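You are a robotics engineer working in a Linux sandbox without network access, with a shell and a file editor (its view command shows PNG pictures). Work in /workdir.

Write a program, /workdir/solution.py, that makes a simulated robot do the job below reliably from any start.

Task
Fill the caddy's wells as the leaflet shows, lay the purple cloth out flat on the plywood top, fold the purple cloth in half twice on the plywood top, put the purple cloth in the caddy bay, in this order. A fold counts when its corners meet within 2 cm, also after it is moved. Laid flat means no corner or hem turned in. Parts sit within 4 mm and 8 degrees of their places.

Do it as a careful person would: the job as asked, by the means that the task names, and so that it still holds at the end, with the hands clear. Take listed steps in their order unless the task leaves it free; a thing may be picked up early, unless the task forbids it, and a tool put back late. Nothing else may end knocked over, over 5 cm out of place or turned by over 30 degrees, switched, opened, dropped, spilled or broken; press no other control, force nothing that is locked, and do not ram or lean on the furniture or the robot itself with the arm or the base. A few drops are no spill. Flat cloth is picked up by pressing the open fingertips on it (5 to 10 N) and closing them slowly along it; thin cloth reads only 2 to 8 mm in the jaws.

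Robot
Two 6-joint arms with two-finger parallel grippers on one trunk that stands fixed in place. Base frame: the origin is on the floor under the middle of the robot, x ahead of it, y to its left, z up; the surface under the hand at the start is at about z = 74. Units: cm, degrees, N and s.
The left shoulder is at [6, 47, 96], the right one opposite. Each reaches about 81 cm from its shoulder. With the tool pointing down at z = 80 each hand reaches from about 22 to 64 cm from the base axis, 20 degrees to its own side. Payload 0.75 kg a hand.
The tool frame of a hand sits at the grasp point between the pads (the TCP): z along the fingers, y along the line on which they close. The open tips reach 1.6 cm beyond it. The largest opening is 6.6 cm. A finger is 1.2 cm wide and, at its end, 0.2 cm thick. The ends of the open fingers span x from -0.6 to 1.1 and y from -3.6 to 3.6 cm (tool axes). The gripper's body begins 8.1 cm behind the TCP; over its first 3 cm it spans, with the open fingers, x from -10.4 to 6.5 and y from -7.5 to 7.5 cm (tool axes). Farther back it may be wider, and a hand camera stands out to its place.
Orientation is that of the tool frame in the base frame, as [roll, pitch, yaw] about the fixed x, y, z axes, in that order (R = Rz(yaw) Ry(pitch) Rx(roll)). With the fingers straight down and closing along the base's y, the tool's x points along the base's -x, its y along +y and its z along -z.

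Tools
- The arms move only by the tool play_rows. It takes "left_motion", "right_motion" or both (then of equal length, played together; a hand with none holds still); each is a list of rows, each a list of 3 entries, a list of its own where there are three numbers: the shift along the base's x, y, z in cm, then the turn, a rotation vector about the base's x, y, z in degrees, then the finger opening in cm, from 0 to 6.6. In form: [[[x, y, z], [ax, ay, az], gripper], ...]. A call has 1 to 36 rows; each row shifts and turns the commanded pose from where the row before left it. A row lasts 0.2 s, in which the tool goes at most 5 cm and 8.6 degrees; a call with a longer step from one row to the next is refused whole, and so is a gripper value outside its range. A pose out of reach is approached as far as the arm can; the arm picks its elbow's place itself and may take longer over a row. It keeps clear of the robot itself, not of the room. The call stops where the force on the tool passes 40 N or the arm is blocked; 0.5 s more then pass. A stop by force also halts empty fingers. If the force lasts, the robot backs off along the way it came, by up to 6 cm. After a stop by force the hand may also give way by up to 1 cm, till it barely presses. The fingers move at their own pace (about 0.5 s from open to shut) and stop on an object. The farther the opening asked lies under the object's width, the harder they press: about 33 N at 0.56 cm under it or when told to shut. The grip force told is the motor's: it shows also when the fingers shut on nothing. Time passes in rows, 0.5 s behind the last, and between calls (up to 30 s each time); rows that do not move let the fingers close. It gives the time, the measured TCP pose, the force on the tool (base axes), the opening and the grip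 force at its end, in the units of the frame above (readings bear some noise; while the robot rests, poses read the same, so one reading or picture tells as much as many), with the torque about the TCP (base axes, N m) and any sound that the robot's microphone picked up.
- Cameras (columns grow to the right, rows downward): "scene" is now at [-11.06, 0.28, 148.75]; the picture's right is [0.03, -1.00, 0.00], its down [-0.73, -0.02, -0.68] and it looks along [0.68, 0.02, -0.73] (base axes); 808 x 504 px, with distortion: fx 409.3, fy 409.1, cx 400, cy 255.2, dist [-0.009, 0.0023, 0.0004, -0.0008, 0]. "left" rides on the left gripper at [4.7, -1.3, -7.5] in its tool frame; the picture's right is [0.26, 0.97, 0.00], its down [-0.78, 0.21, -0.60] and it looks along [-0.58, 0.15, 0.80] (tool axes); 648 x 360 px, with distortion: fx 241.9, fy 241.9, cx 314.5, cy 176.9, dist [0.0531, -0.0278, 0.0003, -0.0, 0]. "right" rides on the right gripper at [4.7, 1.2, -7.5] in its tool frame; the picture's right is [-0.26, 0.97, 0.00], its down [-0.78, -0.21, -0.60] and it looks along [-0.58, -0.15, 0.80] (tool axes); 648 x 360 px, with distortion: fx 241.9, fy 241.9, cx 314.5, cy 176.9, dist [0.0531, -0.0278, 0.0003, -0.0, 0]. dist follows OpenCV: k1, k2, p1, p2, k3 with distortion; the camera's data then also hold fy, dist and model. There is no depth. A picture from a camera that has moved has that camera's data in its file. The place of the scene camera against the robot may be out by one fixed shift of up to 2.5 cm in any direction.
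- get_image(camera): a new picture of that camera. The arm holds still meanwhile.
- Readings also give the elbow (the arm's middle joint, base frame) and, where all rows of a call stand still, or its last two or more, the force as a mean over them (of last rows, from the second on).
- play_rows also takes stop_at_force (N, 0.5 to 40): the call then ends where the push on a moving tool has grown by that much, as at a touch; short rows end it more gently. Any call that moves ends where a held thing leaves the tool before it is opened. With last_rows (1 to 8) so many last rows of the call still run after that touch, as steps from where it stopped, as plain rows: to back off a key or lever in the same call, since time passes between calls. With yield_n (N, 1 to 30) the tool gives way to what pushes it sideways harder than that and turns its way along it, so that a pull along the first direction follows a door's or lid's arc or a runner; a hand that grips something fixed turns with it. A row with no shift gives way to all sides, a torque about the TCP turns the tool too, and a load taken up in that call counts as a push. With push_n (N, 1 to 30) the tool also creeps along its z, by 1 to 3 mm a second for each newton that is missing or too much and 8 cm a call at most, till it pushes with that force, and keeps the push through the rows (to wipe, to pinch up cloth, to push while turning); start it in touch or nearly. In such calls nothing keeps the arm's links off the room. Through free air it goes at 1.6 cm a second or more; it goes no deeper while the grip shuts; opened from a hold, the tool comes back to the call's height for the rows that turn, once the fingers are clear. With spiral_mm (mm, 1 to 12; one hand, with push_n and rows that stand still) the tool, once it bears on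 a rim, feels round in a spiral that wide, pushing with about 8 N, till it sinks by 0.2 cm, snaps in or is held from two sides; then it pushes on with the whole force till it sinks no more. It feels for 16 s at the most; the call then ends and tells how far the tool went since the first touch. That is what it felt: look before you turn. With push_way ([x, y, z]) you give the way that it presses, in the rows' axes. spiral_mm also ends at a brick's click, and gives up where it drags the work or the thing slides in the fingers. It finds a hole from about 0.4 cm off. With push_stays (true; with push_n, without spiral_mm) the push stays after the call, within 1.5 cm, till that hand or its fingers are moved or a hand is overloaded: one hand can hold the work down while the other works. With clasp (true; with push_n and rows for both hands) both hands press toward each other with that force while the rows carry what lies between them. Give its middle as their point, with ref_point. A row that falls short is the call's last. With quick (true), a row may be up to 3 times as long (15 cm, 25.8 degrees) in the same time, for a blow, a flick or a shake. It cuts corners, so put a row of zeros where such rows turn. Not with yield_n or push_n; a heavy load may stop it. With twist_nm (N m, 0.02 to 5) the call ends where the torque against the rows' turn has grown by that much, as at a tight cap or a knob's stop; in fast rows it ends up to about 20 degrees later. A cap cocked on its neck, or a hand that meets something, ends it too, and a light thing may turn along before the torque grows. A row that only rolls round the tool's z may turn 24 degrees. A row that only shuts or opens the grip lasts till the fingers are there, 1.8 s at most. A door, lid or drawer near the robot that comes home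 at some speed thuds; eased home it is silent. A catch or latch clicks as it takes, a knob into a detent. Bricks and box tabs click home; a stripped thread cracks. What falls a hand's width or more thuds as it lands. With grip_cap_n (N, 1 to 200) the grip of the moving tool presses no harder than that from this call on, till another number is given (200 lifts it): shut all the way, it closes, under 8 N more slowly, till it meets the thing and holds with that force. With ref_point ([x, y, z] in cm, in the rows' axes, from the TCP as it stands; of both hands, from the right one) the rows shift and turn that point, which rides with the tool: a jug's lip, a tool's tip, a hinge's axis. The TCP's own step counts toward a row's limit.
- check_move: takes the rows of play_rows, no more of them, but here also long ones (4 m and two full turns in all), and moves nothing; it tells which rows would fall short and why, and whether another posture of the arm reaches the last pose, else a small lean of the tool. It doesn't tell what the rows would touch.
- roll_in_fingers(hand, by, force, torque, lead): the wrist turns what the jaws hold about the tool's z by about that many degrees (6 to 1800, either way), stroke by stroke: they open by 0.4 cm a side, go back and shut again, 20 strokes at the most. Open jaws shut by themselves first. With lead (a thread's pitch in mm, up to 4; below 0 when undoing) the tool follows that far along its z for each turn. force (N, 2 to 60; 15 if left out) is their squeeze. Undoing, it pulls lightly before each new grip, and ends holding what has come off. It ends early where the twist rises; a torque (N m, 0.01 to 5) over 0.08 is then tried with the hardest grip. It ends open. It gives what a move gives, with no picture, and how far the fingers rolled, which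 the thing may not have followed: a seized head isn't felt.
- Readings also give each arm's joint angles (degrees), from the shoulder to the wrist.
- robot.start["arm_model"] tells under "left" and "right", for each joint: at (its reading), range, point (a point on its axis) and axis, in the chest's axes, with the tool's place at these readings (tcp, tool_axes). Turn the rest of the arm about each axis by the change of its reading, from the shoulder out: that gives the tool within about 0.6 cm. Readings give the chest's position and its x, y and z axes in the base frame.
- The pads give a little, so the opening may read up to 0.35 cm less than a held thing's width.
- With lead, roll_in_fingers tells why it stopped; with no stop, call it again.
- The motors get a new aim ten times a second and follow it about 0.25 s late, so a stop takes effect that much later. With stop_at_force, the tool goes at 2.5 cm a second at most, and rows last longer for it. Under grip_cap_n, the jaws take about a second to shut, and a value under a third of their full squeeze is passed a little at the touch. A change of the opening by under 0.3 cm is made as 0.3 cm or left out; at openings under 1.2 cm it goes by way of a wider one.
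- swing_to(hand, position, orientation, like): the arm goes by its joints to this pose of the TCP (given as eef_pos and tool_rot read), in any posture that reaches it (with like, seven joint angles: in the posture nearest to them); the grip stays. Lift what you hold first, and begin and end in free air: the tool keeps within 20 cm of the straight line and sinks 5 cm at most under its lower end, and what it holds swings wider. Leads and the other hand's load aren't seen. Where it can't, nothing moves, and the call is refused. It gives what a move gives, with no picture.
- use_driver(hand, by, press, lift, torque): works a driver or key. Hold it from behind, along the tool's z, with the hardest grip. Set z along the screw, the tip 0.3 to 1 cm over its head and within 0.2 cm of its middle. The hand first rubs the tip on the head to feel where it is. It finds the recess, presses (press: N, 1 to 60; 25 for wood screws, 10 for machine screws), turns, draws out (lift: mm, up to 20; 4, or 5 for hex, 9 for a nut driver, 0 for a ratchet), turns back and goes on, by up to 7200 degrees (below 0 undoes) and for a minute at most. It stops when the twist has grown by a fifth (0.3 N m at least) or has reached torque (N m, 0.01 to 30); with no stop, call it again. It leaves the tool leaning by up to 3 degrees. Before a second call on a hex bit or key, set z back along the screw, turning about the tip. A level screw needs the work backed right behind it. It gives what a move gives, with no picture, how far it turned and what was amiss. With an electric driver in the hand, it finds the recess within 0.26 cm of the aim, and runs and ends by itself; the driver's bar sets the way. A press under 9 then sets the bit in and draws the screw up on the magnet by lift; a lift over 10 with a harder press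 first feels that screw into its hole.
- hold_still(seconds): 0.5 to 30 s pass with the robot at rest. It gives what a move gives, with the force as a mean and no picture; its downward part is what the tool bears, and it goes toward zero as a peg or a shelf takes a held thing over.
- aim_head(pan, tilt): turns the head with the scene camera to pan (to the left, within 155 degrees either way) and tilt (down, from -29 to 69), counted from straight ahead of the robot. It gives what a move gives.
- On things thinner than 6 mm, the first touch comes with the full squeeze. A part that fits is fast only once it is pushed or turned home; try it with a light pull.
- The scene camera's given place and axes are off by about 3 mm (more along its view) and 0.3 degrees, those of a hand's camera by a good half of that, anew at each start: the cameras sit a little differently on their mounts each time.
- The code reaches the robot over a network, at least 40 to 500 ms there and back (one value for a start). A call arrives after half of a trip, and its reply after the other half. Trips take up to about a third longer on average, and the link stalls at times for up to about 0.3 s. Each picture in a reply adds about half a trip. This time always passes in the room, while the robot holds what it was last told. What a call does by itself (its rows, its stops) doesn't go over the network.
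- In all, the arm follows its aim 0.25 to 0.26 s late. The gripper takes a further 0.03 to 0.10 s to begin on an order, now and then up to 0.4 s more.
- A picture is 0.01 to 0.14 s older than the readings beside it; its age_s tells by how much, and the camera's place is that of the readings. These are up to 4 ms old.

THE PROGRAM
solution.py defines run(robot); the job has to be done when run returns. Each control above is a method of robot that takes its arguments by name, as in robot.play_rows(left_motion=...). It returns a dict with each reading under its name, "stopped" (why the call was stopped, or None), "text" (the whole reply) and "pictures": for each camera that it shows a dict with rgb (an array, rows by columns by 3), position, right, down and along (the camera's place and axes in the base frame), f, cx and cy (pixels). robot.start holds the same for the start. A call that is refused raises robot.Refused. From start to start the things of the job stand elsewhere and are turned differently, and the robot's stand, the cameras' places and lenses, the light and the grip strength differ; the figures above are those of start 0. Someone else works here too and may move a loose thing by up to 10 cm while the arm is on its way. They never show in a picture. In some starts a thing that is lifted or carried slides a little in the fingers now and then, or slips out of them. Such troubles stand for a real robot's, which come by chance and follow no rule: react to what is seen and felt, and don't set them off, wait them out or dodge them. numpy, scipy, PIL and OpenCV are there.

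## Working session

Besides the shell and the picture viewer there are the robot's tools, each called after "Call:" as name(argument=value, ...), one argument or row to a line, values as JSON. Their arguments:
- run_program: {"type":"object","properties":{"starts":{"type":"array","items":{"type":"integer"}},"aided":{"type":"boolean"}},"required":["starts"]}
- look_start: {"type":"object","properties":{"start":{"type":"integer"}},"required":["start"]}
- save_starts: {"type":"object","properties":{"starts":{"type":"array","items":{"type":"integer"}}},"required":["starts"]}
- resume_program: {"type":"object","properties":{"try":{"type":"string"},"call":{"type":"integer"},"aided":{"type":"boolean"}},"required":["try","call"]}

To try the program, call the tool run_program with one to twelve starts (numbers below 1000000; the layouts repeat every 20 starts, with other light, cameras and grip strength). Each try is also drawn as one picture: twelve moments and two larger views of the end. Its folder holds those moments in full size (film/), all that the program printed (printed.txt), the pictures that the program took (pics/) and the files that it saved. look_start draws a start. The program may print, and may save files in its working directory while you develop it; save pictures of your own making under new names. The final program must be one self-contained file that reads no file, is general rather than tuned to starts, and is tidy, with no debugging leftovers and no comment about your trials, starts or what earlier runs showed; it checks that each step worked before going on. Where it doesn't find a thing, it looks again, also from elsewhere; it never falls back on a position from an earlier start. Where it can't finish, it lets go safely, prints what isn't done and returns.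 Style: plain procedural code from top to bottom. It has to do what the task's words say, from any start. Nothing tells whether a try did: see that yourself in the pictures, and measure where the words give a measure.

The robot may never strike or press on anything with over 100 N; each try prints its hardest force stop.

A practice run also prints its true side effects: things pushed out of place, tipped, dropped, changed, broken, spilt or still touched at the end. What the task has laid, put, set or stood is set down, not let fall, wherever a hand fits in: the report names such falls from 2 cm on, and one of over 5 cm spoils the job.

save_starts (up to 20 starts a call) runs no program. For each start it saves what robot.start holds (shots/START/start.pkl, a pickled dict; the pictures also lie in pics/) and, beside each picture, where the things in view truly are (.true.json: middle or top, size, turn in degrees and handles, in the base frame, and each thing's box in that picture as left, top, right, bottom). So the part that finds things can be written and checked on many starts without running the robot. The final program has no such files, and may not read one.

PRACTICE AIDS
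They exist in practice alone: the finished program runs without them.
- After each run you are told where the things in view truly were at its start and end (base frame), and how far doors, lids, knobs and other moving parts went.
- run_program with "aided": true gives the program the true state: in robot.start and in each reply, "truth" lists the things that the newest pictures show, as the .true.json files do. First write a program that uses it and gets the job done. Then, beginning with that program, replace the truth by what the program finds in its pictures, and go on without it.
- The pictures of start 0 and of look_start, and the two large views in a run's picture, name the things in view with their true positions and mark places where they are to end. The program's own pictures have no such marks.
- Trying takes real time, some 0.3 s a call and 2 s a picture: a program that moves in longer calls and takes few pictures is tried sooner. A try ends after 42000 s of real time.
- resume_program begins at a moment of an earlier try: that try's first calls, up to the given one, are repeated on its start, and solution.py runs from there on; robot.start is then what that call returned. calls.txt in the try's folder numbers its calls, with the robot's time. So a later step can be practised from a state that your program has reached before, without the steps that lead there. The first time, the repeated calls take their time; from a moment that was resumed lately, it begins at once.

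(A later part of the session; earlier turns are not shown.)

Call:
run_program(
  starts=[120,121,122,123,124,125,126,127,128,129,130,131],
  aided=true,
)

```text
start 120: the program ran to its end; ended at 395 s after 235 calls; force stops 0; side effects: none; picture: runs/042_start120/film.png
truly, at the start (base frame, cm): wax tin middle [55.3, -43.1, 76.4], turned 98.0 degrees; pocket lube can middle [37.5, -25.8, 79.6], turned -174.0 degrees; tyre sealant bottle middle [45.8, -27.6, 78.6], turned 15.0 degrees; chrome polish bottle middle [60.4, -29.5, 78.9], turned -147.0 degrees; visor spray bottle middle [39.7, -39.2, 79.0], turned 44.0 degrees; touch-up paint bottle middle [24.1, -35.3, 77.4], turned 37.0 degrees; spare bulb case middle [54.1, -33.9, 76.9], turned -157.0 degrees; purple cloth middle [45.9, 27.6, 75.6], its own corners [[41.9, 27.5, 74.1], [43.1, 16.3, 74.1], [39.7, 25.5, 74.1], [56.3, 39.9, 74.6]], 29% lying open; plywood top top [56.0, 0.0, 74.0], turned -90.0 degrees; caddy bay top [34.6, -10.0, 74.4], turned -90.0 degrees; care kit caddy middle [41.0, -10.0, 75.5], turned -90.0 degrees
truly, at the end (base frame, cm): wax tin middle [53.9, -3.6, 76.8], turned 144.0 degrees; pocket lube can middle [54.1, -10.9, 80.0], turned -174.0 degrees; tyre sealant bottle middle [54.2, -17.3, 79.0], turned 90.0 degrees; chrome polish bottle middle [47.7, -3.1, 79.3], turned -90.0 degrees; visor spray bottle middle [47.7, -9.2, 79.4], turned 59.0 degrees; touch-up paint bottle middle [47.8, -13.8, 77.8], turned 96.0 degrees; spare bulb case middle [47.8, -18.2, 77.3], turned -90.0 degrees; purple cloth middle [45.9, 27.6, 75.6], its own corners [[41.9, 27.5, 74.1], [43.1, 16.3, 74.1], [39.7, 25.5, 74.1], [56.3, 39.9, 74.6]], 29% lying open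; plywood top top [56.0, 0.0, 74.0], turned -90.0 degrees; caddy bay top [34.6, -10.0, 74.4], turned -90.0 degrees
Done.

start 121: the program ran to its end; ended at 517 s after 303 calls; force stops 0; side effects: none; picture: runs/042_start121/film.png
truly, at the start (base frame, cm): wax tin middle [49.6, -29.5, 76.4], turned -86.0 degrees; pocket lube can middle [69.6, -33.7, 79.6], turned -148.0 degrees; tyre sealant bottle middle [36.4, -26.4, 78.6], turned -109.0 degrees; chrome polish bottle middle [53.6, -41.4, 78.9], turned -84.0 degrees; visor spray bottle middle [41.5, -46.8, 79.0], turned -127.0 degrees; touch-up paint bottle middle [40.9, -34.1, 77.4], turned -115.0 degrees; spare bulb case middle [65.3, -26.2, 76.9], turned -170.0 degrees; purple cloth middle [45.6, 29.3, 76.3], its own corners [[40.9, 27.5, 74.1], [48.2, 20.4, 74.1], [40.1, 25.0, 78.2], [50.5, 41.7, 74.3]], 21% lying open; plywood top top [66.0, 0.0, 74.0], turned -90.0 degrees; caddy bay top [44.6, -10.0, 74.4], turned -90.0 degrees; care kit caddy middle [51.0, -10.0, 75.5], turned -90.0 degrees
truly, at the end (base frame, cm): wax tin middle [64.0, -3.5, 76.8], turned 19.0 degrees; pocket lube can middle [64.3, -10.7, 80.0], turned -133.0 degrees; tyre sealant bottle middle [44.8, -25.2, 75.9], turned -81.0 degrees; chrome polish bottle middle [57.8, -3.1, 79.3], turned -89.0 degrees; visor spray bottle middle [58.0, -9.2, 79.4], turned -22.0 degrees; touch-up paint bottle middle [57.9, -13.9, 77.8], turned -71.0 degrees; spare bulb case middle [57.9, -18.1, 77.3], turned -89.0 degrees; purple cloth middle [45.6, 29.3, 76.3], its own corners [[40.9, 27.5, 74.1], [48.2, 20.4, 74.1], [40.1, 25.0, 78.2], [50.5, 41.7, 74.3]], 21% lying open; plywood top top [66.0, 0.0, 74.0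], turned -90.0 degrees; caddy bay top [44.7, -10.0, 74.4], turned -90.0 degrees
Not done: the cloth is untouched, and these parts are not in their wells: green

start 122: the program ran to its end; ended at 352 s after 226 calls; force stops 0; side effects: none; picture: runs/042_start122/film.png
truly, at the start (base frame, cm): wax tin middle [60.1, -22.1, 76.4], turned 41.0 degrees; pocket lube can middle [63.3, -10.5, 79.6], turned -146.0 degrees; tyre sealant bottle middle [37.9, -22.1, 78.6], turned 34.0 degrees; chrome polish bottle middle [51.4, -28.2, 78.9], turned 168.0 degrees; visor spray bottle middle [44.4, -35.3, 79.0], turned 24.0 degrees; touch-up paint bottle middle [33.4, -30.0, 77.4], turned -111.0 degrees; spare bulb case middle [28.4, -26.4, 76.9], turned 8.0 degrees; purple cloth middle [45.5, 37.0, 76.0], its own corners [[40.5, 36.5, 74.1], [46.9, 29.7, 74.1], [47.5, 31.3, 77.4], [48.8, 49.8, 74.1]], 23% lying open; plywood top top [56.0, 10.0, 74.0], turned -90.0 degrees; caddy bay top [34.6, 0.0, 74.4], turned -90.0 degrees; care kit caddy middle [41.0, 0.0, 75.5], turned -90.0 degrees
truly, at the end (base frame, cm): wax tin middle [53.8, 6.4, 76.8], turned 117.0 degrees; pocket lube can middle [54.3, -0.8, 80.0], turned -124.0 degrees; tyre sealant bottle middle [54.2, -7.2, 79.0], turned 0.0 degrees; chrome polish bottle middle [47.6, 6.8, 79.3], turned 90.0 degrees; visor spray bottle middle [47.8, 0.8, 79.4], turned 39.0 degrees; touch-up paint bottle middle [47.8, -3.7, 77.8], turned -80.0 degrees; spare bulb case middle [47.9, -8.1, 77.3], turned -91.0 degrees; purple cloth middle [45.5, 37.0, 76.0], its own corners [[40.5, 36.5, 74.1], [46.9, 29.7, 74.1], [47.5, 31.3, 77.4], [48.8, 49.8, 74.1]], 23% lying open; plywood top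 top [56.0, 10.0, 74.0], turned -90.0 degrees; caddy bay top [34.7, 0.1, 74.4], turned -90.0 degrees
Done.

start 123: the program ran to its end; ended at 392 s after 244 calls; force stops 0; side effects: none; picture: runs/042_start123/film.png
truly, at the start (base frame, cm): wax tin middle [57.4, -27.3, 76.4], turned 2.0 degrees; pocket lube can middle [41.8, -40.7, 79.6], turned 141.0 degrees; tyre sealant bottle middle [28.7, -23.2, 78.6], turned -77.0 degrees; chrome polish bottle middle [49.5, -27.8, 78.9], turned -168.0 degrees; visor spray bottle middle [26.0, -30.8, 79.0], turned -125.0 degrees; touch-up paint bottle middle [44.4, -20.7, 77.4], turned -94.0 degrees; spare bulb case middle [27.0, -37.5, 76.9], turned 156.0 degrees; purple cloth middle [39.1, 26.7, 76.2], its own corners [[34.0, 25.8, 74.1], [38.4, 16.9, 74.1], [33.3, 25.3, 77.5], [47.1, 34.4, 74.1]], 20% lying open; plywood top top [51.0, 5.0, 74.0], turned -90.0 degrees; caddy bay top [29.6, -5.0, 74.4], turned -90.0 degrees; care kit caddy middle [36.0, -5.0, 75.5], turned -90.0 degrees
truly, at the end (base frame, cm): wax tin middle [48.8, 1.4, 76.8], turned -58.0 degrees; pocket lube can middle [49.2, -5.7, 80.0], turned 167.0 degrees; tyre sealant bottle middle [49.1, -12.3, 79.0], turned 1.0 degrees; chrome polish bottle middle [42.5, 1.9, 79.3], turned -90.0 degrees; visor spray bottle middle [42.8, -4.1, 79.4], turned 175.0 degrees; touch-up paint bottle middle [42.9, -8.7, 77.8], turned -63.0 degrees; spare bulb case middle [20.5, -44.3, 75.1], turned -111.0 degrees; purple cloth middle [39.1, 26.7, 76.2], its own corners [[34.0, 25.8, 74.1], [38.4, 16.9, 74.1], [33.3, 25.3, 77.5], [47.1, 34.4, 74.1]], 20% lying open; plywood top top [51.0, 5.0, 74.0], turned -90.0 degrees;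 caddy bay top [29.6, -5.0, 74.4], turned -90.0 degrees
Not done: the cloth is untouched, and these parts are not in their wells: white

start 124: the program ran to its end; ended at 439 s after 274 calls; force stops 0; side effects: none; picture: runs/042_start124/film.png
truly, at the start (base frame, cm): wax tin middle [48.7, -23.3, 76.4], turned -123.0 degrees; pocket lube can middle [60.2, -28.7, 79.6], turned -139.0 degrees; tyre sealant bottle middle [34.4, -43.0, 78.6], turned -73.0 degrees; chrome polish bottle middle [41.8, -32.4, 78.9], turned 102.0 degrees; visor spray bottle middle [36.8, -23.8, 79.0], turned 19.0 degrees; touch-up paint bottle middle [60.8, -21.6, 77.4], turned 4.0 degrees; spare bulb case middle [42.4, -41.9, 76.9], turned 158.0 degrees; purple cloth middle [45.1, 33.6, 75.9], its own corners [[40.6, 33.2, 74.1], [46.2, 25.1, 74.1], [39.3, 28.9, 77.4], [52.1, 44.9, 74.1]], 22% lying open; plywood top top [61.0, 5.0, 74.0], turned -90.0 degrees; caddy bay top [39.6, -5.0, 74.4], turned -90.0 degrees; care kit caddy middle [46.0, -5.0, 75.5], turned -90.0 degrees
truly, at the end (base frame, cm): wax tin middle [58.9, 1.5, 76.8], turned 1.0 degrees; pocket lube can middle [59.2, -5.9, 80.0], turned -152.0 degrees; tyre sealant bottle middle [59.1, -12.3, 79.0], turned -90.0 degrees; chrome polish bottle middle [52.7, 1.7, 79.3], turned 90.0 degrees; visor spray bottle middle [52.8, -4.2, 79.4], turned 4.0 degrees; touch-up paint bottle middle [52.9, -8.8, 77.8], turned 80.0 degrees; spare bulb case middle [52.8, -13.1, 77.3], turned 90.0 degrees; purple cloth middle [45.1, 33.6, 75.9], its own corners [[40.6, 33.2, 74.1], [46.2, 25.1, 74.1], [39.3, 28.9, 77.4], [52.1, 44.9, 74.1]], 22% lying open; plywood top top [61.0, 5.0, 74.0],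 turned -90.0 degrees; caddy bay top [39.6, -5.0, 74.4], turned -90.0 degrees
Done.

start 125: the program ran to its end; ended at 584 s after 282 calls; force stops 0; side effects: none; picture: runs/042_start125/film.png
truly, at the start (base frame, cm): wax tin middle [28.1, -33.2, 76.4], turned -1.0 degrees; pocket lube can middle [34.9, -23.2, 79.6], turned -101.0 degrees; tyre sealant bottle middle [59.2, -11.7, 78.6], turned -112.0 degrees; chrome polish bottle middle [25.5, -23.9, 78.9], turned 4.0 degrees; visor spray bottle middle [49.7, -35.4, 79.0], turned -97.0 degrees; touch-up paint bottle middle [43.9, -26.3, 77.4], turned -35.0 degrees; spare bulb case middle [29.7, -47.8, 76.9], turned -41.0 degrees; purple cloth middle [37.9, 32.3, 75.9], its own corners [[33.6, 32.7, 74.1], [38.8, 24.6, 74.1], [31.8, 29.0, 77.5], [44.4, 43.9, 74.1]], 21% lying open; plywood top top [51.0, 5.0, 74.0], turned -90.0 degrees; caddy bay top [29.6, -5.0, 74.4], turned -90.0 degrees; care kit caddy middle [36.0, -5.0, 75.5], turned -90.0 degrees
truly, at the end (base frame, cm): wax tin middle [48.9, 1.6, 76.8], turned -51.0 degrees; pocket lube can middle [49.4, -5.5, 80.0], turned -104.0 degrees; tyre sealant bottle middle [58.7, -4.4, 75.9], turned 112.0 degrees; chrome polish bottle middle [42.8, 2.2, 79.3], turned 89.0 degrees; visor spray bottle middle [43.0, -3.7, 79.4], turned -171.0 degrees; touch-up paint bottle middle [42.9, -8.4, 77.8], turned 9.0 degrees; spare bulb case middle [42.8, -12.8, 77.3], turned 90.0 degrees; purple cloth middle [37.9, 32.3, 75.9], its own corners [[33.6, 32.7, 74.1], [38.8, 24.6, 74.1], [31.8, 29.0, 77.5], [44.4, 43.9, 74.1]], 21% lying open; plywood top top [51.0, 5.0, 74.0], turned -90.0 degrees; caddy bay top [29.7, -4.6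, 74.4], turned -90.0 degrees
Not done: the cloth is untouched, and these parts are not in their wells: green

start 126: the program ran to its end; ended at 364 s after 229 calls; force stops 0; side effects: none; picture: runs/042_start126/film.png
truly, at the start (base frame, cm): wax tin middle [41.9, -43.8, 76.4], turned 94.0 degrees; pocket lube can middle [32.0, -47.8, 79.6], turned 12.0 degrees; tyre sealant bottle middle [34.4, -38.2, 78.6], turned -178.0 degrees; chrome polish bottle middle [50.7, -43.6, 78.9], turned 71.0 degrees; visor spray bottle middle [65.9, -35.0, 79.0], turned 144.0 degrees; touch-up paint bottle middle [44.1, -53.9, 77.4], turned 45.0 degrees; spare bulb case middle [50.7, -36.0, 76.9], turned 78.0 degrees; purple cloth middle [42.4, 11.0, 76.1], its own corners [[38.2, 8.9, 74.1], [45.3, 1.6, 74.1], [37.3, 6.4, 77.3], [50.3, 18.9, 74.1]], 21% lying open; plywood top top [61.0, -10.0, 74.0], turned -90.0 degrees; caddy bay top [39.6, -20.0, 74.4], turned -90.0 degrees; care kit caddy middle [46.0, -20.0, 75.5], turned -90.0 degrees
truly, at the end (base frame, cm): wax tin middle [58.7, -13.6, 76.8], turned -161.0 degrees; pocket lube can middle [59.2, -20.8, 80.0], turned 66.0 degrees; tyre sealant bottle middle [59.1, -27.2, 79.0], turned -91.0 degrees; chrome polish bottle middle [52.7, -13.2, 79.3], turned -90.0 degrees; visor spray bottle middle [52.9, -19.3, 79.4], turned -171.0 degrees; touch-up paint bottle middle [52.8, -23.8, 77.8], turned 131.0 degrees; spare bulb case middle [52.9, -28.1, 77.3], turned 90.0 degrees; purple cloth middle [42.4, 11.0, 76.1], its own corners [[38.2, 8.9, 74.1], [45.3, 1.6, 74.1], [37.3, 6.4, 77.3], [50.3, 18.9, 74.1]], 21% lying open; plywood top top [61.0, -10.0, 74.0], turned -90.0 degrees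; caddy bay top [39.6, -20.0, 74.4], turned -90.0 degrees
Done.

start 127: the program ran to its end; ended at 628 s after 379 calls; force stops 0; side effects: none; picture: runs/042_start127/film.png
truly, at the start (base frame, cm): wax tin middle [64.3, -21.5, 76.4], turned -116.0 degrees; pocket lube can middle [44.5, -26.3, 79.6], turned 109.0 degrees; tyre sealant bottle middle [23.4, -43.3, 78.6], turned 64.0 degrees; chrome polish bottle middle [44.2, -39.4, 78.9], turned -116.0 degrees; visor spray bottle middle [35.0, -20.8, 79.0], turned -67.0 degrees; touch-up paint bottle middle [36.5, -29.7, 77.4], turned 4.0 degrees; spare bulb case middle [22.9, -28.9, 76.9], turned -113.0 degrees; purple cloth middle [36.8, 22.0, 76.5], its own corners [[32.2, 20.3, 74.1], [37.4, 11.9, 74.1], [31.1, 18.4, 77.7], [40.7, 33.4, 74.1]], 20% lying open; plywood top top [51.0, 5.0, 74.0], turned -90.0 degrees; caddy bay top [29.6, -5.0, 74.4], turned -90.0 degrees; care kit caddy middle [36.0, -5.0, 75.5], turned -90.0 degrees; leaflet middle [68.5, 5.8, 87.3], turned -94.0 degrees
truly, at the end (base frame, cm): wax tin middle [48.9, 1.7, 76.8], turned -126.0 degrees; pocket lube can middle [53.8, -28.1, 76.3], turned 78.0 degrees; tyre sealant bottle middle [49.3, -12.2, 79.0], turned 90.0 degrees; chrome polish bottle middle [42.8, 1.9, 79.3], turned -89.0 degrees; visor spray bottle middle [42.8, -4.1, 79.4], turned -52.0 degrees; touch-up paint bottle middle [36.5, -29.7, 77.4], turned 4.0 degrees; spare bulb case middle [43.0, -12.9, 77.3], turned 90.0 degrees; purple cloth middle [36.8, 22.0, 76.5], its own corners [[32.2, 20.3, 74.1], [37.4, 11.9, 74.1], [31.1, 18.4, 77.7], [40.7, 33.4, 74.1]], 20% lying open; plywood top top [51.0, 5.0, 74.0], turned -90.0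 degrees; caddy bay top [29.7, -4.9, 74.4], turned -90.0 degrees
Not done: the cloth is untouched, and these parts are not in their wells: blue, orange

start 128: the program ran to its end; ended at 792 s after 546 calls; force stops 0; side effects: none; picture: runs/042_start128/film.png
truly, at the start (base frame, cm): wax tin middle [39.9, -30.1, 76.4], turned -152.0 degrees; pocket lube can middle [73.6, -28.4, 79.6], turned -55.0 degrees; tyre sealant bottle middle [58.9, -24.6, 78.6], turned -64.0 degrees; chrome polish bottle middle [48.8, -26.7, 78.9], turned 54.0 degrees; visor spray bottle middle [40.3, -21.2, 79.0], turned -109.0 degrees; touch-up paint bottle middle [72.2, -20.5, 77.4], turned 179.0 degrees; spare bulb case middle [48.1, -43.5, 76.9], turned 43.0 degrees; purple cloth middle [52.5, 27.5, 76.3], its own corners [[48.2, 27.2, 74.1], [55.1, 20.8, 74.1], [49.6, 23.5, 80.8], [50.2, 41.1, 74.1]], 21% lying open; plywood top top [61.0, 5.0, 74.0], turned -90.0 degrees; caddy bay top [39.6, -5.0, 74.4], turned -90.0 degrees; care kit caddy middle [46.0, -5.0, 75.5], turned -90.0 degrees; leaflet middle [75.8, 4.7, 87.3], turned -94.0 degrees
truly, at the end (base frame, cm): wax tin middle [58.9, 1.6, 76.8], turned 149.0 degrees; pocket lube can middle [59.3, -5.7, 80.0], turned -40.0 degrees; tyre sealant bottle middle [59.4, -12.2, 79.0], turned -180.0 degrees; chrome polish bottle middle [52.7, 2.0, 79.3], turned 90.0 degrees; visor spray bottle middle [52.9, -4.1, 79.4], turned -93.0 degrees; touch-up paint bottle middle [53.1, -8.7, 77.8], turned -151.0 degrees; spare bulb case middle [67.4, -38.4, 76.1], turned 81.0 degrees; purple cloth middle [52.5, 27.5, 76.3], its own corners [[48.2, 27.2, 74.1], [55.1, 20.8, 74.1], [49.6, 23.5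, 80.8], [50.2, 41.1, 74.1]], 21% lying open; plywood top top [61.0, 5.0, 74.0], turned -90.0 degrees; caddy bay top [39.7, -5.0, 74.4], turned -90.0 degrees
Not done: the cloth is untouched, and these parts are not in their wells: white

start 129: the program ran to its end; ended at 496 s after 269 calls; force stops 0; side effects: none; picture: runs/042_start129/film.png
truly, at the start (base frame, cm): wax tin middle [53.9, -26.1, 76.4], turned -19.0 degrees; pocket lube can middle [64.7, -21.3, 79.6], turned 82.0 degrees; tyre sealant bottle middle [43.3, -37.4, 78.6], turned -103.0 degrees; chrome polish bottle middle [33.3, -38.2, 78.9], turned 72.0 degrees; visor spray bottle middle [58.5, -33.6, 79.0], turned -166.0 degrees; touch-up paint bottle middle [44.7, -22.2, 77.4], turned 95.0 degrees; spare bulb case middle [33.8, -28.1, 76.9], turned -171.0 degrees; purple cloth middle [46.6, 23.2, 75.9], its own corners [[42.4, 23.7, 74.1], [46.7, 16.7, 74.1], [42.5, 20.7, 74.8], [56.2, 34.4, 75.0]], 21% lying open; plywood top top [61.0, 5.0, 74.0], turned -90.0 degrees; caddy bay top [39.6, -5.0, 74.4], turned -90.0 degrees; care kit caddy middle [46.0, -5.0, 75.5], turned -90.0 degrees
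truly, at the end (base frame, cm): wax tin middle [58.9, 1.4, 76.8], turned 87.0 degrees; pocket lube can middle [59.4, -5.7, 80.0], turned 106.0 degrees; tyre sealant bottle middle [59.2, -12.2, 79.0], turned -89.0 degrees; chrome polish bottle middle [52.8, 1.9, 79.3], turned -90.0 degrees; visor spray bottle middle [52.9, -4.2, 79.4], turned -122.0 degrees; touch-up paint bottle middle [53.0, -8.7, 77.8], turned 119.0 degrees; spare bulb case middle [53.0, -13.0, 77.3], turned 90.0 degrees; purple cloth middle [46.6, 23.2, 75.9], its own corners [[42.4, 23.7, 74.1], [46.7, 16.7, 74.1], [42.5, 20.7, 74.8], [56.2, 34.4, 75.0]], 21% lying open; plywood top top [61.0, 5.0, 74.0], turned -90.0 degrees; caddy bay top [39.7, -5.0, 74.4], turned -90.0 degrees
Done.

start 130: the program ran to its end; ended at 417 s after 220 calls; force stops 0; side effects: none; picture: runs/042_start130/film.png
truly, at the start (base frame, cm): wax tin middle [40.5, -29.7, 76.4], turned -179.0 degrees; pocket lube can middle [53.0, -30.2, 79.6], turned -27.0 degrees; tyre sealant bottle middle [44.7, -42.1, 78.6], turned 19.0 degrees; chrome polish bottle middle [61.8, -24.2, 78.9], turned -173.0 degrees; visor spray bottle middle [68.2, -35.7, 79.0], turned 31.0 degrees; touch-up paint bottle middle [60.0, -36.5, 77.4], turned -35.0 degrees; spare bulb case middle [30.3, -37.4, 76.9], turned -26.0 degrees; purple cloth middle [47.3, 30.5, 75.6], its own corners [[41.7, 30.1, 74.1], [48.6, 22.5, 74.1], [53.1, 21.9, 74.1], [53.0, 43.5, 74.3]], 29% lying open; plywood top top [61.0, 0.0, 74.0], turned -90.0 degrees; caddy bay top [39.6, -10.0, 74.4], turned -90.0 degrees; care kit caddy middle [46.0, -10.0, 75.5], turned -90.0 degrees
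truly, at the end (base frame, cm): wax tin middle [58.8, -3.6, 76.8], turned -120.0 degrees; pocket lube can middle [59.2, -10.8, 80.0], turned -12.0 degrees; tyre sealant bottle middle [59.3, -17.1, 79.0], turned 180.0 degrees; chrome polish bottle middle [52.6, -3.3, 79.3], turned 90.0 degrees; visor spray bottle middle [52.7, -9.1, 79.4], turned 79.0 degrees; touch-up paint bottle middle [52.7, -13.8, 77.8], turned 25.0 degrees; spare bulb case middle [52.7, -18.1, 77.3], turned -90.0 degrees; purple cloth middle [47.3, 30.5, 75.6], its own corners [[41.7, 30.1, 74.1], [48.6, 22.5, 74.1], [53.1, 21.9, 74.1], [53.0, 43.5, 74.3]], 29% lying open; plywood top top [61.0, 0.0, 74.0], turned -90.0 degrees; caddy bay top [39.6, -10.0, 74.4], turned -90.0 degrees
Done.

start 131: the program ran to its end; ended at 475 s after 247 calls; force stops 0; side effects: none; picture: runs/042_start131/film.png
truly, at the start (base frame, cm): wax tin middle [44.6, -42.6, 76.4], turned 159.0 degrees; pocket lube can middle [58.5, -22.7, 79.6], turned 136.0 degrees; tyre sealant bottle middle [36.4, -25.2, 78.6], turned -156.0 degrees; chrome polish bottle middle [62.5, -32.9, 78.9], turned -101.0 degrees; visor spray bottle middle [46.1, -26.4, 79.0], turned 90.0 degrees; touch-up paint bottle middle [49.5, -20.0, 77.4], turned 116.0 degrees; spare bulb case middle [50.8, -32.9, 76.9], turned 134.0 degrees; purple cloth middle [46.6, 36.1, 76.4], its own corners [[42.0, 35.8, 74.1], [47.1, 29.5, 74.1], [40.1, 33.8, 74.1], [45.8, 48.7, 74.1]], 20% lying open; plywood top top [61.0, 5.0, 74.0], turned -90.0 degrees; caddy bay top [39.6, -5.0, 74.4], turned -90.0 degrees; care kit caddy middle [46.0, -5.0, 75.5], turned -90.0 degrees
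truly, at the end (base frame, cm): wax tin middle [58.7, 1.5, 76.8], turned 100.0 degrees; pocket lube can middle [59.0, -5.9, 80.0], turned 136.0 degrees; tyre sealant bottle middle [59.1, -12.2, 79.0], turned -179.0 degrees; chrome polish bottle middle [52.5, 1.8, 79.3], turned -90.0 degrees; visor spray bottle middle [52.7, -4.3, 79.4], turned 103.0 degrees; touch-up paint bottle middle [52.6, -8.9, 77.8], turned 143.0 degrees; spare bulb case middle [52.7, -13.2, 77.3], turned 90.0 degrees; purple cloth middle [46.6, 36.1, 76.4], its own corners [[42.0, 35.8, 74.1], [47.1, 29.5, 74.1], [40.1, 33.8, 74.1], [45.8, 48.7, 74.1]], 20% lying open; plywood top top [61.0, 5.0, 74.0], turned -90.0 degrees; caddy bay top [39.5, -5.1, 74.4], turned -90.0 degrees
Done.
```

```bash
cd /workdir; cat > t83.py <<'EOF'
import sys,re
for run in sys.argv[1].split(','):
    names=sys.argv[2].split(',')
    print('=====',run); on=False; n=0
    for l in open('runs/%s/log.txt'%run):
        l=re.sub(r'np\.float64\(([^)]*)\)',r'\1',l.rstrip()); l=re.sub(r'(\d\.\d\d)\d+',r'\1',l).replace('array','')
        if any('DROPPED '+x in l for x in names): on=True
        if not on: continue
        if ' survey ' in l:
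            for x in names:
                m=re.search(r"'%s': (\(.*?\)|None)"%x,l); print(l.split(' survey')[0],'survey',x,m and m.group(1))
            n+=1
        elif any(x in l for x in names) and 'search' not in l or re.search('STOPPED|closed|at grasp|DROPPED',l): print(l[:int(sys.argv[4]) if len(sys.argv)>4 else 230]); n+=1
        if n>int(sys.argv[3]): break
EOF
python3 t83.py 042_start121,042_start125 green 22; python3 t83.py 042_start123 white 8;  python3 t83.py 042_start127 blue 22
```

```text
===== 042_start121
[86 143 140] DROPPED green
[93 152 151] survey green ([-4.0, -0.09, 2.7], 90, 6)
[93 152 152] plan green 8.04 (4.39, 53, 270, 0.0) 90 None least 0.01 6.14
[95 157 155] refine green [42.0, -26.25, 73.89] 8.34 [(72, 0.61, 1.0)] 0.62 0.62
[95 157 156] plan green 8.6 (4.39, 46, 270, 0.0) 90 None least 0.02 6.14
[97 162 160] refine green [42.0, -26.43, 74.03] 8.34 [(29, 0.25, 1.0)] 0.53 0.63
[102 169 167] survey green ([-3.75, -0.09, 2.7], 90, -24)
[102 169 167] plan green 8.08 (4.39, 53, 270, 0.0) 90 None least 0.01 6.14
[104 174 170] refine green [41.94, -26.22, 73.92] 98.85 [(72, 0.61, 1.0)] 0.62 0.63
[104 174 171] plan green 8.24 (4.39, 53, 180, 0.0) 180 None least 0.02 6.14
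[106 179 176] refine green [42.09, -26.93, 74.0] 98.85 [(48, 0.41, 1.0)] 0.51 0.61
[111 186 185] survey green ([-3.75, -0.09, 2.7], 90, -24)
[111 186 185] plan green 8.08 (4.39, 53, 270, 0.0) 90 None least 0.01 6.14
[113 191 189] refine green [41.97, -26.25, 73.9] 98.86 [(67, 0.56, 1.0)] 0.62 0.63
[113 191 190] plan green 8.26 (4.39, 53, 180, 0.0) 180 None least 0.02 6.14
[115 197 194] refine green [41.35, -27.13, 73.92] 98.86 [(23, 0.19, 1.0)] 0.43 0.57
[120 204 202] survey green ([-4.0, -0.09, 2.7], 90, 6)
[120 204 202] plan green 8.04 (4.39, 53, 270, 0.0) 90 None least 0.01 6.14
[122 209 206] refine green [41.96, -26.28, 73.93] 8.8 [(71, 0.59, 1.0)] 0.63 0.63
[122 209 206] plan green 8.13 (4.39, 53, 270, 0.0) 90 None least 0.02 6.14
[124 214 211] refine green [41.26, -26.95, 73.93] 8.8 [(24, 0.21, 1.0)] 0.42 0.58
[129 222 219] survey green ([-4.0, -0.09, 2.7], 90, -24)
[129 222 220] plan green 8.08 (4.39, 53, 270, 0.0) 90 None least 0.01 6.14
===== 042_start125
[81 164 155] DROPPED green
[88 177 167] survey green ([1.26, 0.49, 0.0], 90, 23)
[90 184 173] refine green [61.6, -7.85, 75.96] -121.1 [(104, 0.9, -0.0), (103, 0.89, 0.04), (42, 0.35, 0.46), (41, 0.34, 0.66), (84, 0.75, -0.16), (51, 0.48, -0.4)] 0.72 0.81
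[90 184 173] plan green inf (4.39, -16, 0, 0.0) 0 None least inf 2.45
[90 184 175] laying green inf []
[95 194 183] survey green ([1.26, 0.49, 0.0], 90, 23)
[97 201 189] refine green [61.61, -7.86, 75.97] -83.7 [(108, 0.94, -0.0), (65, 0.55, 0.23), (44, 0.38, 0.44), (37, 0.31, 0.66), (88, 0.79, -0.15), (59, 0.55, -0.4)] 0.73 0.82
[97 201 189] plan green inf (4.39, -16, 0, 0.0) 0 None least inf 2.45
[97 201 190] laying green inf []
[102 211 200] survey green ([1.26, 0.32, 0.0], 90, 23)
[104 218 206] refine green [61.63, -7.84, 75.96] 133.68 [(110, 0.96, 0.0), (102, 0.88, 0.06), (49, 0.41, 0.45), (38, 0.32, 0.66), (73, 0.66, -0.2), (60, 0.56, -0.39)] 0.72 0.81
[104 218 207] plan green inf (4.39, -16, 0, 0.0) 0 None least inf 2.45
[104 218 208] laying green inf []
[109 228 218] survey green ([1.34, 0.4, 0.0], 90, 23)
[111 236 223] refine green [61.6, -7.82, 75.97] -133.54 [(102, 0.89, -0.0), (86, 0.74, 0.08), (42, 0.35, 0.46), (43, 0.36, 0.67), (83, 0.75, -0.17), (49, 0.46, -0.4)] 0.73 0.81
[111 236 224] plan green inf (4.39, -16, 0, 0.0) 0 None least inf 2.45
[111 236 224] laying green inf []
[116 245 234] survey green ([1.26, 0.32, 0.0], 90, 23)
[118 252 240] refine green [61.65, -7.84, 75.96] 135.78 [(107, 0.93, 0.0), (63, 0.53, 0.21), (47, 0.39, 0.47), (36, 0.3, 0.67), (83, 0.74, -0.15), (55, 0.51, -0.39)] 0.73 0.82
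[118 252 240] plan green inf (4.39, -16, 0, 0.0) 0 None least inf 2.45
[118 252 241] laying green inf []
[123 262 250] survey green ([1.26, 0.32, 0.0], 90, 23)
[128 274 259] at grasp [-0.01, 0.02, -0.13] [0.1, 1.9, 5.4]
===== 042_start123
[160 267 280] DROPPED white
[167 277 290] survey white ([0.62, 2.05, 1.8], 90, -24)
[167 277 290] plan white 346.04 (4.8, 39, 0, 0.0) 0 None least 342.71 2.56
[172 285 297] survey white ([44.62, 25.3, 1.8], 90, 6)
[172 285 297] plan white 206.98 (4.8, 32, 270, 0.0) 180 None least 199.81 2.56
[177 292 306] survey white ([0.62, 2.05, 1.8], 90, -24)
[182 302 315] at grasp [-0.11, -0.17, 0.09] [0.5, 0.2, 3.0]
[183 303 316] closed 2.34 2.48
[197 322 341] plan white 349.64 (4.8, 39, 0, 0.0) 0 None least 342.71 6.04
===== 042_start127
[71 123 120] DROPPED blue
[78 133 131] survey blue ([-3.2, 1.41, 3.3], 90, 0)
[78 133 132] plan blue 3.26 (6.39, 16, 30, 0.0) 15 None least 0.03 2.89
[80 139 136] refine blue [48.49, -27.23, 74.03] 0.0 [(31, 0.23, 1.0)] 0.25 0.65
[85 146 145] survey blue ([-3.2, 1.41, 3.3], 90, 0)
[85 146 146] plan blue 3.26 (6.39, 16, 30, 0.0) 15 None least 0.03 2.89
[87 151 150] refine blue [48.4, -27.24, 74.04] 0.0 [(28, 0.21, 1.0)] 0.27 0.66
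[92 158 157] survey blue ([-3.2, 1.41, 3.3], 90, 0)
[98 168 165] at grasp [0.03, 0.06, -0.31] [1.8, -0.4, 5.2]
[99 170 167] closed 1.98 2.1
[114 193 192] at grasp [-0.09, 0.1, -0.03] [-2.2, -3.2, 3.5]
[115 195 193] closed 3.59 3.8
[130 216 222] plan blue 3.37 (6.39, 16, 30, 0.0) 30 None least 0.03 3.0
[132 220 225] refine blue [48.42, -27.19, 73.98] -0.0 [(36, 0.26, 1.0)] 0.26 0.64
[137 226 232] survey blue ([-3.2, 1.41, 3.3], 90, 0)
[137 226 233] plan blue 3.37 (6.39, 16, 30, 0.0) 30 None least 0.03 3.0
[139 232 237] refine blue [48.55, -27.32, 73.98] 0.0 [(26, 0.19, 1.0)] 0.27 0.66
[144 239 245] survey blue ([-3.2, 1.41, 3.3], 90, 0)
[144 239 246] plan blue 3.37 (6.39, 16, 30, 0.0) 30 None least 0.03 3.0
[146 245 251] refine blue [48.47, -27.19, 74.01] 0.0 [(37, 0.27, 1.0)] 0.27 0.66
[151 251 258] survey blue ([-3.05, 1.31, 3.3], 90, 0)
[158 265 269] at grasp [0.12, 0.0, -0.09] [-6.7, -2.0, 4.5]
[159 266 270] closed 4.93 5.0
```

```bash
cd /workdir && python3 t83.py 042_start128 white 40 200; grep -n "orange" runs/042_start127/log.txt | grep -v "search\|survey" | cut -c1-220 | head -20
```

```text
===== 042_start128
[161 267 275] DROPPED white
[168 277 283] survey white ([-0.63, 0.29, 0.8], 90, 3)
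[168 277 284] plan white 2.75 (4.05, 8, 0, 0.0) 0 None least 0.01 2.49
[170 280 286] refine white [59.88, -43.42, 73.94] 0.56 [(51, 0.71, 1.0)] 0.97 0.97
[172 282 288] refine white [59.88, -43.42, 74.0] 0.56 [(0, 0.0, 1.0)] 0.0 0.0
[178 291 297] survey white ([-0.78, 0.14, 0.8], 90, -11)
[178 291 297] plan white 3.16 (4.8, 16, 180, 0.0) 180 None least 0.47 2.49
[180 296 300] refine white [66.74, -36.51, 73.99] 178.57 [(49, 0.68, 1.0)] 0.91 0.91
[180 296 301] plan white 2.86 (4.8, 16, 180, 0.0) 180 None least 0.37 2.49
[182 297 302] refine white [66.73, -36.49, 73.94] 179.89 [(49, 0.68, 1.0)] 0.96 0.96
[184 299 304] refine white [66.72, -36.63, 73.9] 174.71 [(49, 0.68, 1.0)] 0.89 0.89
[184 299 304] approached white ([-0.8, 0.26, 0.7], 90, -1)
[185 301 306] at grasp [0.08, -0.09, 0.08] [-18.4, -3.0, 4.5]
[186 303 307] closed 2.11 2.2
[190 309 314] load white [-0.05, 0.14, 0.15] [0.12, -0.02, 0.0] (26, 0.60) ([-0.83, 0.09, 0.88], 90, -1)
[194 313 320] load white [-0.04, 0.02, 0.1] [0.07, -0.03, 0.04] (25, 0.58) ([-0.96, 0.08, 0.96], 90, -1)
[197 316 324] load white [-0.02, 0.01, 0.05] [0.06, -0.03, 0.06] (27, 0.64) ([-0.96, 0.13, 1.01], 90, -1)
[201 321 331] load white [0.07, -0.04, 0.08] [0.03, -0.05, 0.05] (30, 0.75) ([-0.96, 0.12, 1.08], 89, 0)
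[205 326 338] load white [0.01, -0.01, 0.15] [0.03, -0.02, 0.04] (28, 0.68) ([-0.98, 0.13, 1.14], 88, 1)
[209 331 345] load white [-0.07, -0.0, 0.0] [-0.03, 0.04, 0.04] (28, 0.68) ([-0.96, 0.17, 1.11], 91, 0)
[213 336 352] load white [-0.03, -0.0, -0.0] [-0.03, 0.03, 0.04] (27, 0.67) ([-0.92, 0.14, 1.04], 90, 0)
[217 342 359] load white [-0.05, 0.01, -0.02] [-0.04, 0.04, 0.04] (28, 0.66) ([-0.98, 0.23, 1.08], 91, 0)
[221 349 368] load white [-0.01, -0.0, 0.0] [-0.04, 0.03, 0.02] (27, 0.65) ([-0.89, 0.41, 0.82], 90, 0)
[223 351 371] load white [0.0, -0.0, -0.0] [-0.04, 0.03, 0.04] (28, 0.66) ([-0.88, 0.46, 0.96], 90, 1)
[232 366 384] at grasp [-0.03, 0.01, 0.06] [-17.7, -7.8, 5.5]
[233 367 385] closed 1.96 2.1
[244 384 404] plan white 7.11 (4.8, 24, 180, 0.0) 180 None least 0.4 5.93
[246 388 407] refine white [66.92, -36.52, 74.01] 173.9 [(53, 0.75, 1.0)] 0.96 0.96
[248 390 409] refine white [66.73, -36.46, 73.83] 173.73 [(53, 0.78, 1.0)] 0.89 0.89
[248 390 409] approached white ([-1.0, 0.33, 0.63], 90, 0)
[249 393 410] at grasp [-0.03, 0.13, -0.08] [-14.2, -3.0, 3.8]
[250 394 412] closed 2.09 2.2
[253 399 418] load white [0.09, 0.09, 0.15] [0.02, -0.01, 0.08] (27, 0.61) ([-0.81, 0.04, 0.9], 90, 0)
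[257 403 423] load white [-0.04, 0.02, 0.09] [0.0, 0.02, 0.1] (34, 0.75) ([-0.92, 0.11, 0.96], 90, 0)
[261 408 430] load white [-0.02, 0.02, 0.11] [0.01, 0.01, 0.08] (32, 0.74) ([-0.95, 0.12, 1.02], 89, 0)
[265 414 436] load white [-0.01, 0.01, 0.06] [-0.01, 0.01, 0.07] (28, 0.65) ([-0.99, 0.21, 0.99], 89, 0)
[269 419 442] load white [-0.0, 0.01, 0.06] [-0.01, 0.01, 0.08] (31, 0.72) ([-1.05, 0.17, 1.06], 89, 0)
[273 424 449] load white [-0.05, 0.01, 0.02] [-0.02, 0.03, 0.07] (30, 0.69) ([-1.01, 0.13, 1.06], 90, 1)
[277 429 456] load white [-0.02, 0.01, 0.04] [-0.02, 0.03, 0.06] (31, 0.72) ([-0.98, 0.14, 1.0], 90, 1)
[281 436 465] load white [-0.04, -0.01, -0.03] [-0.03, 0.03, 0.05] (29, 0.64) ([-0.87, 0.46, 0.94], 91, 1)
[283 439 468] load white [-0.02, 0.01, 0.04] [-0.02, 0.02, 0.06] (29, 0.64) ([-1.0, 0.44, 0.92], 90, 1)
1:[0 0 0] LAYOUT 7 {'blue': array([-10.71364495, -14.46436351]), 'orange': array([-17.82341829,   2.51510647])}
327:[251 419 437] plan orange 2.5 (4.05, 0, 30, 0.0) 45 None least 0.0 2.5
328:[253 423 440] refine orange [35.59, -29.55, 74.03] -0.0 [(76, 0.86, np.float64(1.0))] 0.22 0.89
336:[258 429 447] plan orange 2.5 (4.05, 0, 30, 0.0) 45 None least 0.01 2.5
337:[260 434 450] refine orange [35.58, -29.54, 74.04] 0.0 [(75, 0.85, np.float64(1.0))] 0.21 0.89
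345:[265 441 457] plan orange 2.5 (4.05, 0, 30, 0.0) 45 None least 0.01 2.5
346:[267 446 460] refine orange [35.55, -29.53, 74.04] 0.0 [(76, 0.86, np.float64(1.0))] 0.21 0.88
354:[272 452 468] plan orange 2.5 (4.05, 0, 30, 0.0) 45 None least 0.01 2.5
355:[274 457 472] refine orange [35.6, -29.54, 74.07] 0.0 [(80, 0.91, np.float64(1.0))] 0.21 0.88
363:[279 463 480] plan orange 2.5 (4.05, 0, 30, 0.0) 45 None least 0.01 2.5
364:[281 468 483] refine orange [35.57, -29.54, 74.03] -0.0 [(76, 0.86, np.float64(1.0))] 0.22 0.89
372:[286 474 490] plan orange 2.5 (4.05, 0, 30, 0.0) 45 None least 0.0 2.5
373:[288 479 493] refine orange [35.58, -29.54, 74.02] 0.0 [(77, 0.88, np.float64(1.0))] 0.23 0.88
405:[314 521 532] plan orange 2.5 (4.05, 0, 30, 0.0) 45 None least 0.0 2.5
406:[316 526 536] refine orange [35.57, -29.53, 74.04] 0.0 [(76, 0.86, np.float64(1.0))] 0.23 0.88
414:[321 532 543] plan orange 2.5 (4.05, 0, 30, 0.0) 45 None least 0.01 2.5
415:[323 537 546] refine orange [35.58, -29.53, 74.02] 0.0 [(75, 0.86, np.float64(1.0))] 0.21 0.88
423:[328 544 553] plan orange 2.5 (4.05, 0, 30, 0.0) 45 None least 0.0 2.5
424:[330 549 556] refine orange [35.58, -29.51, 74.03] 0.0 [(75, 0.85, np.float64(1.0))] 0.22 0.88
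456:[356 591 595] plan orange 2.5 (4.05, 0, 30, 0.0) 45 None least 0.01 2.5
```

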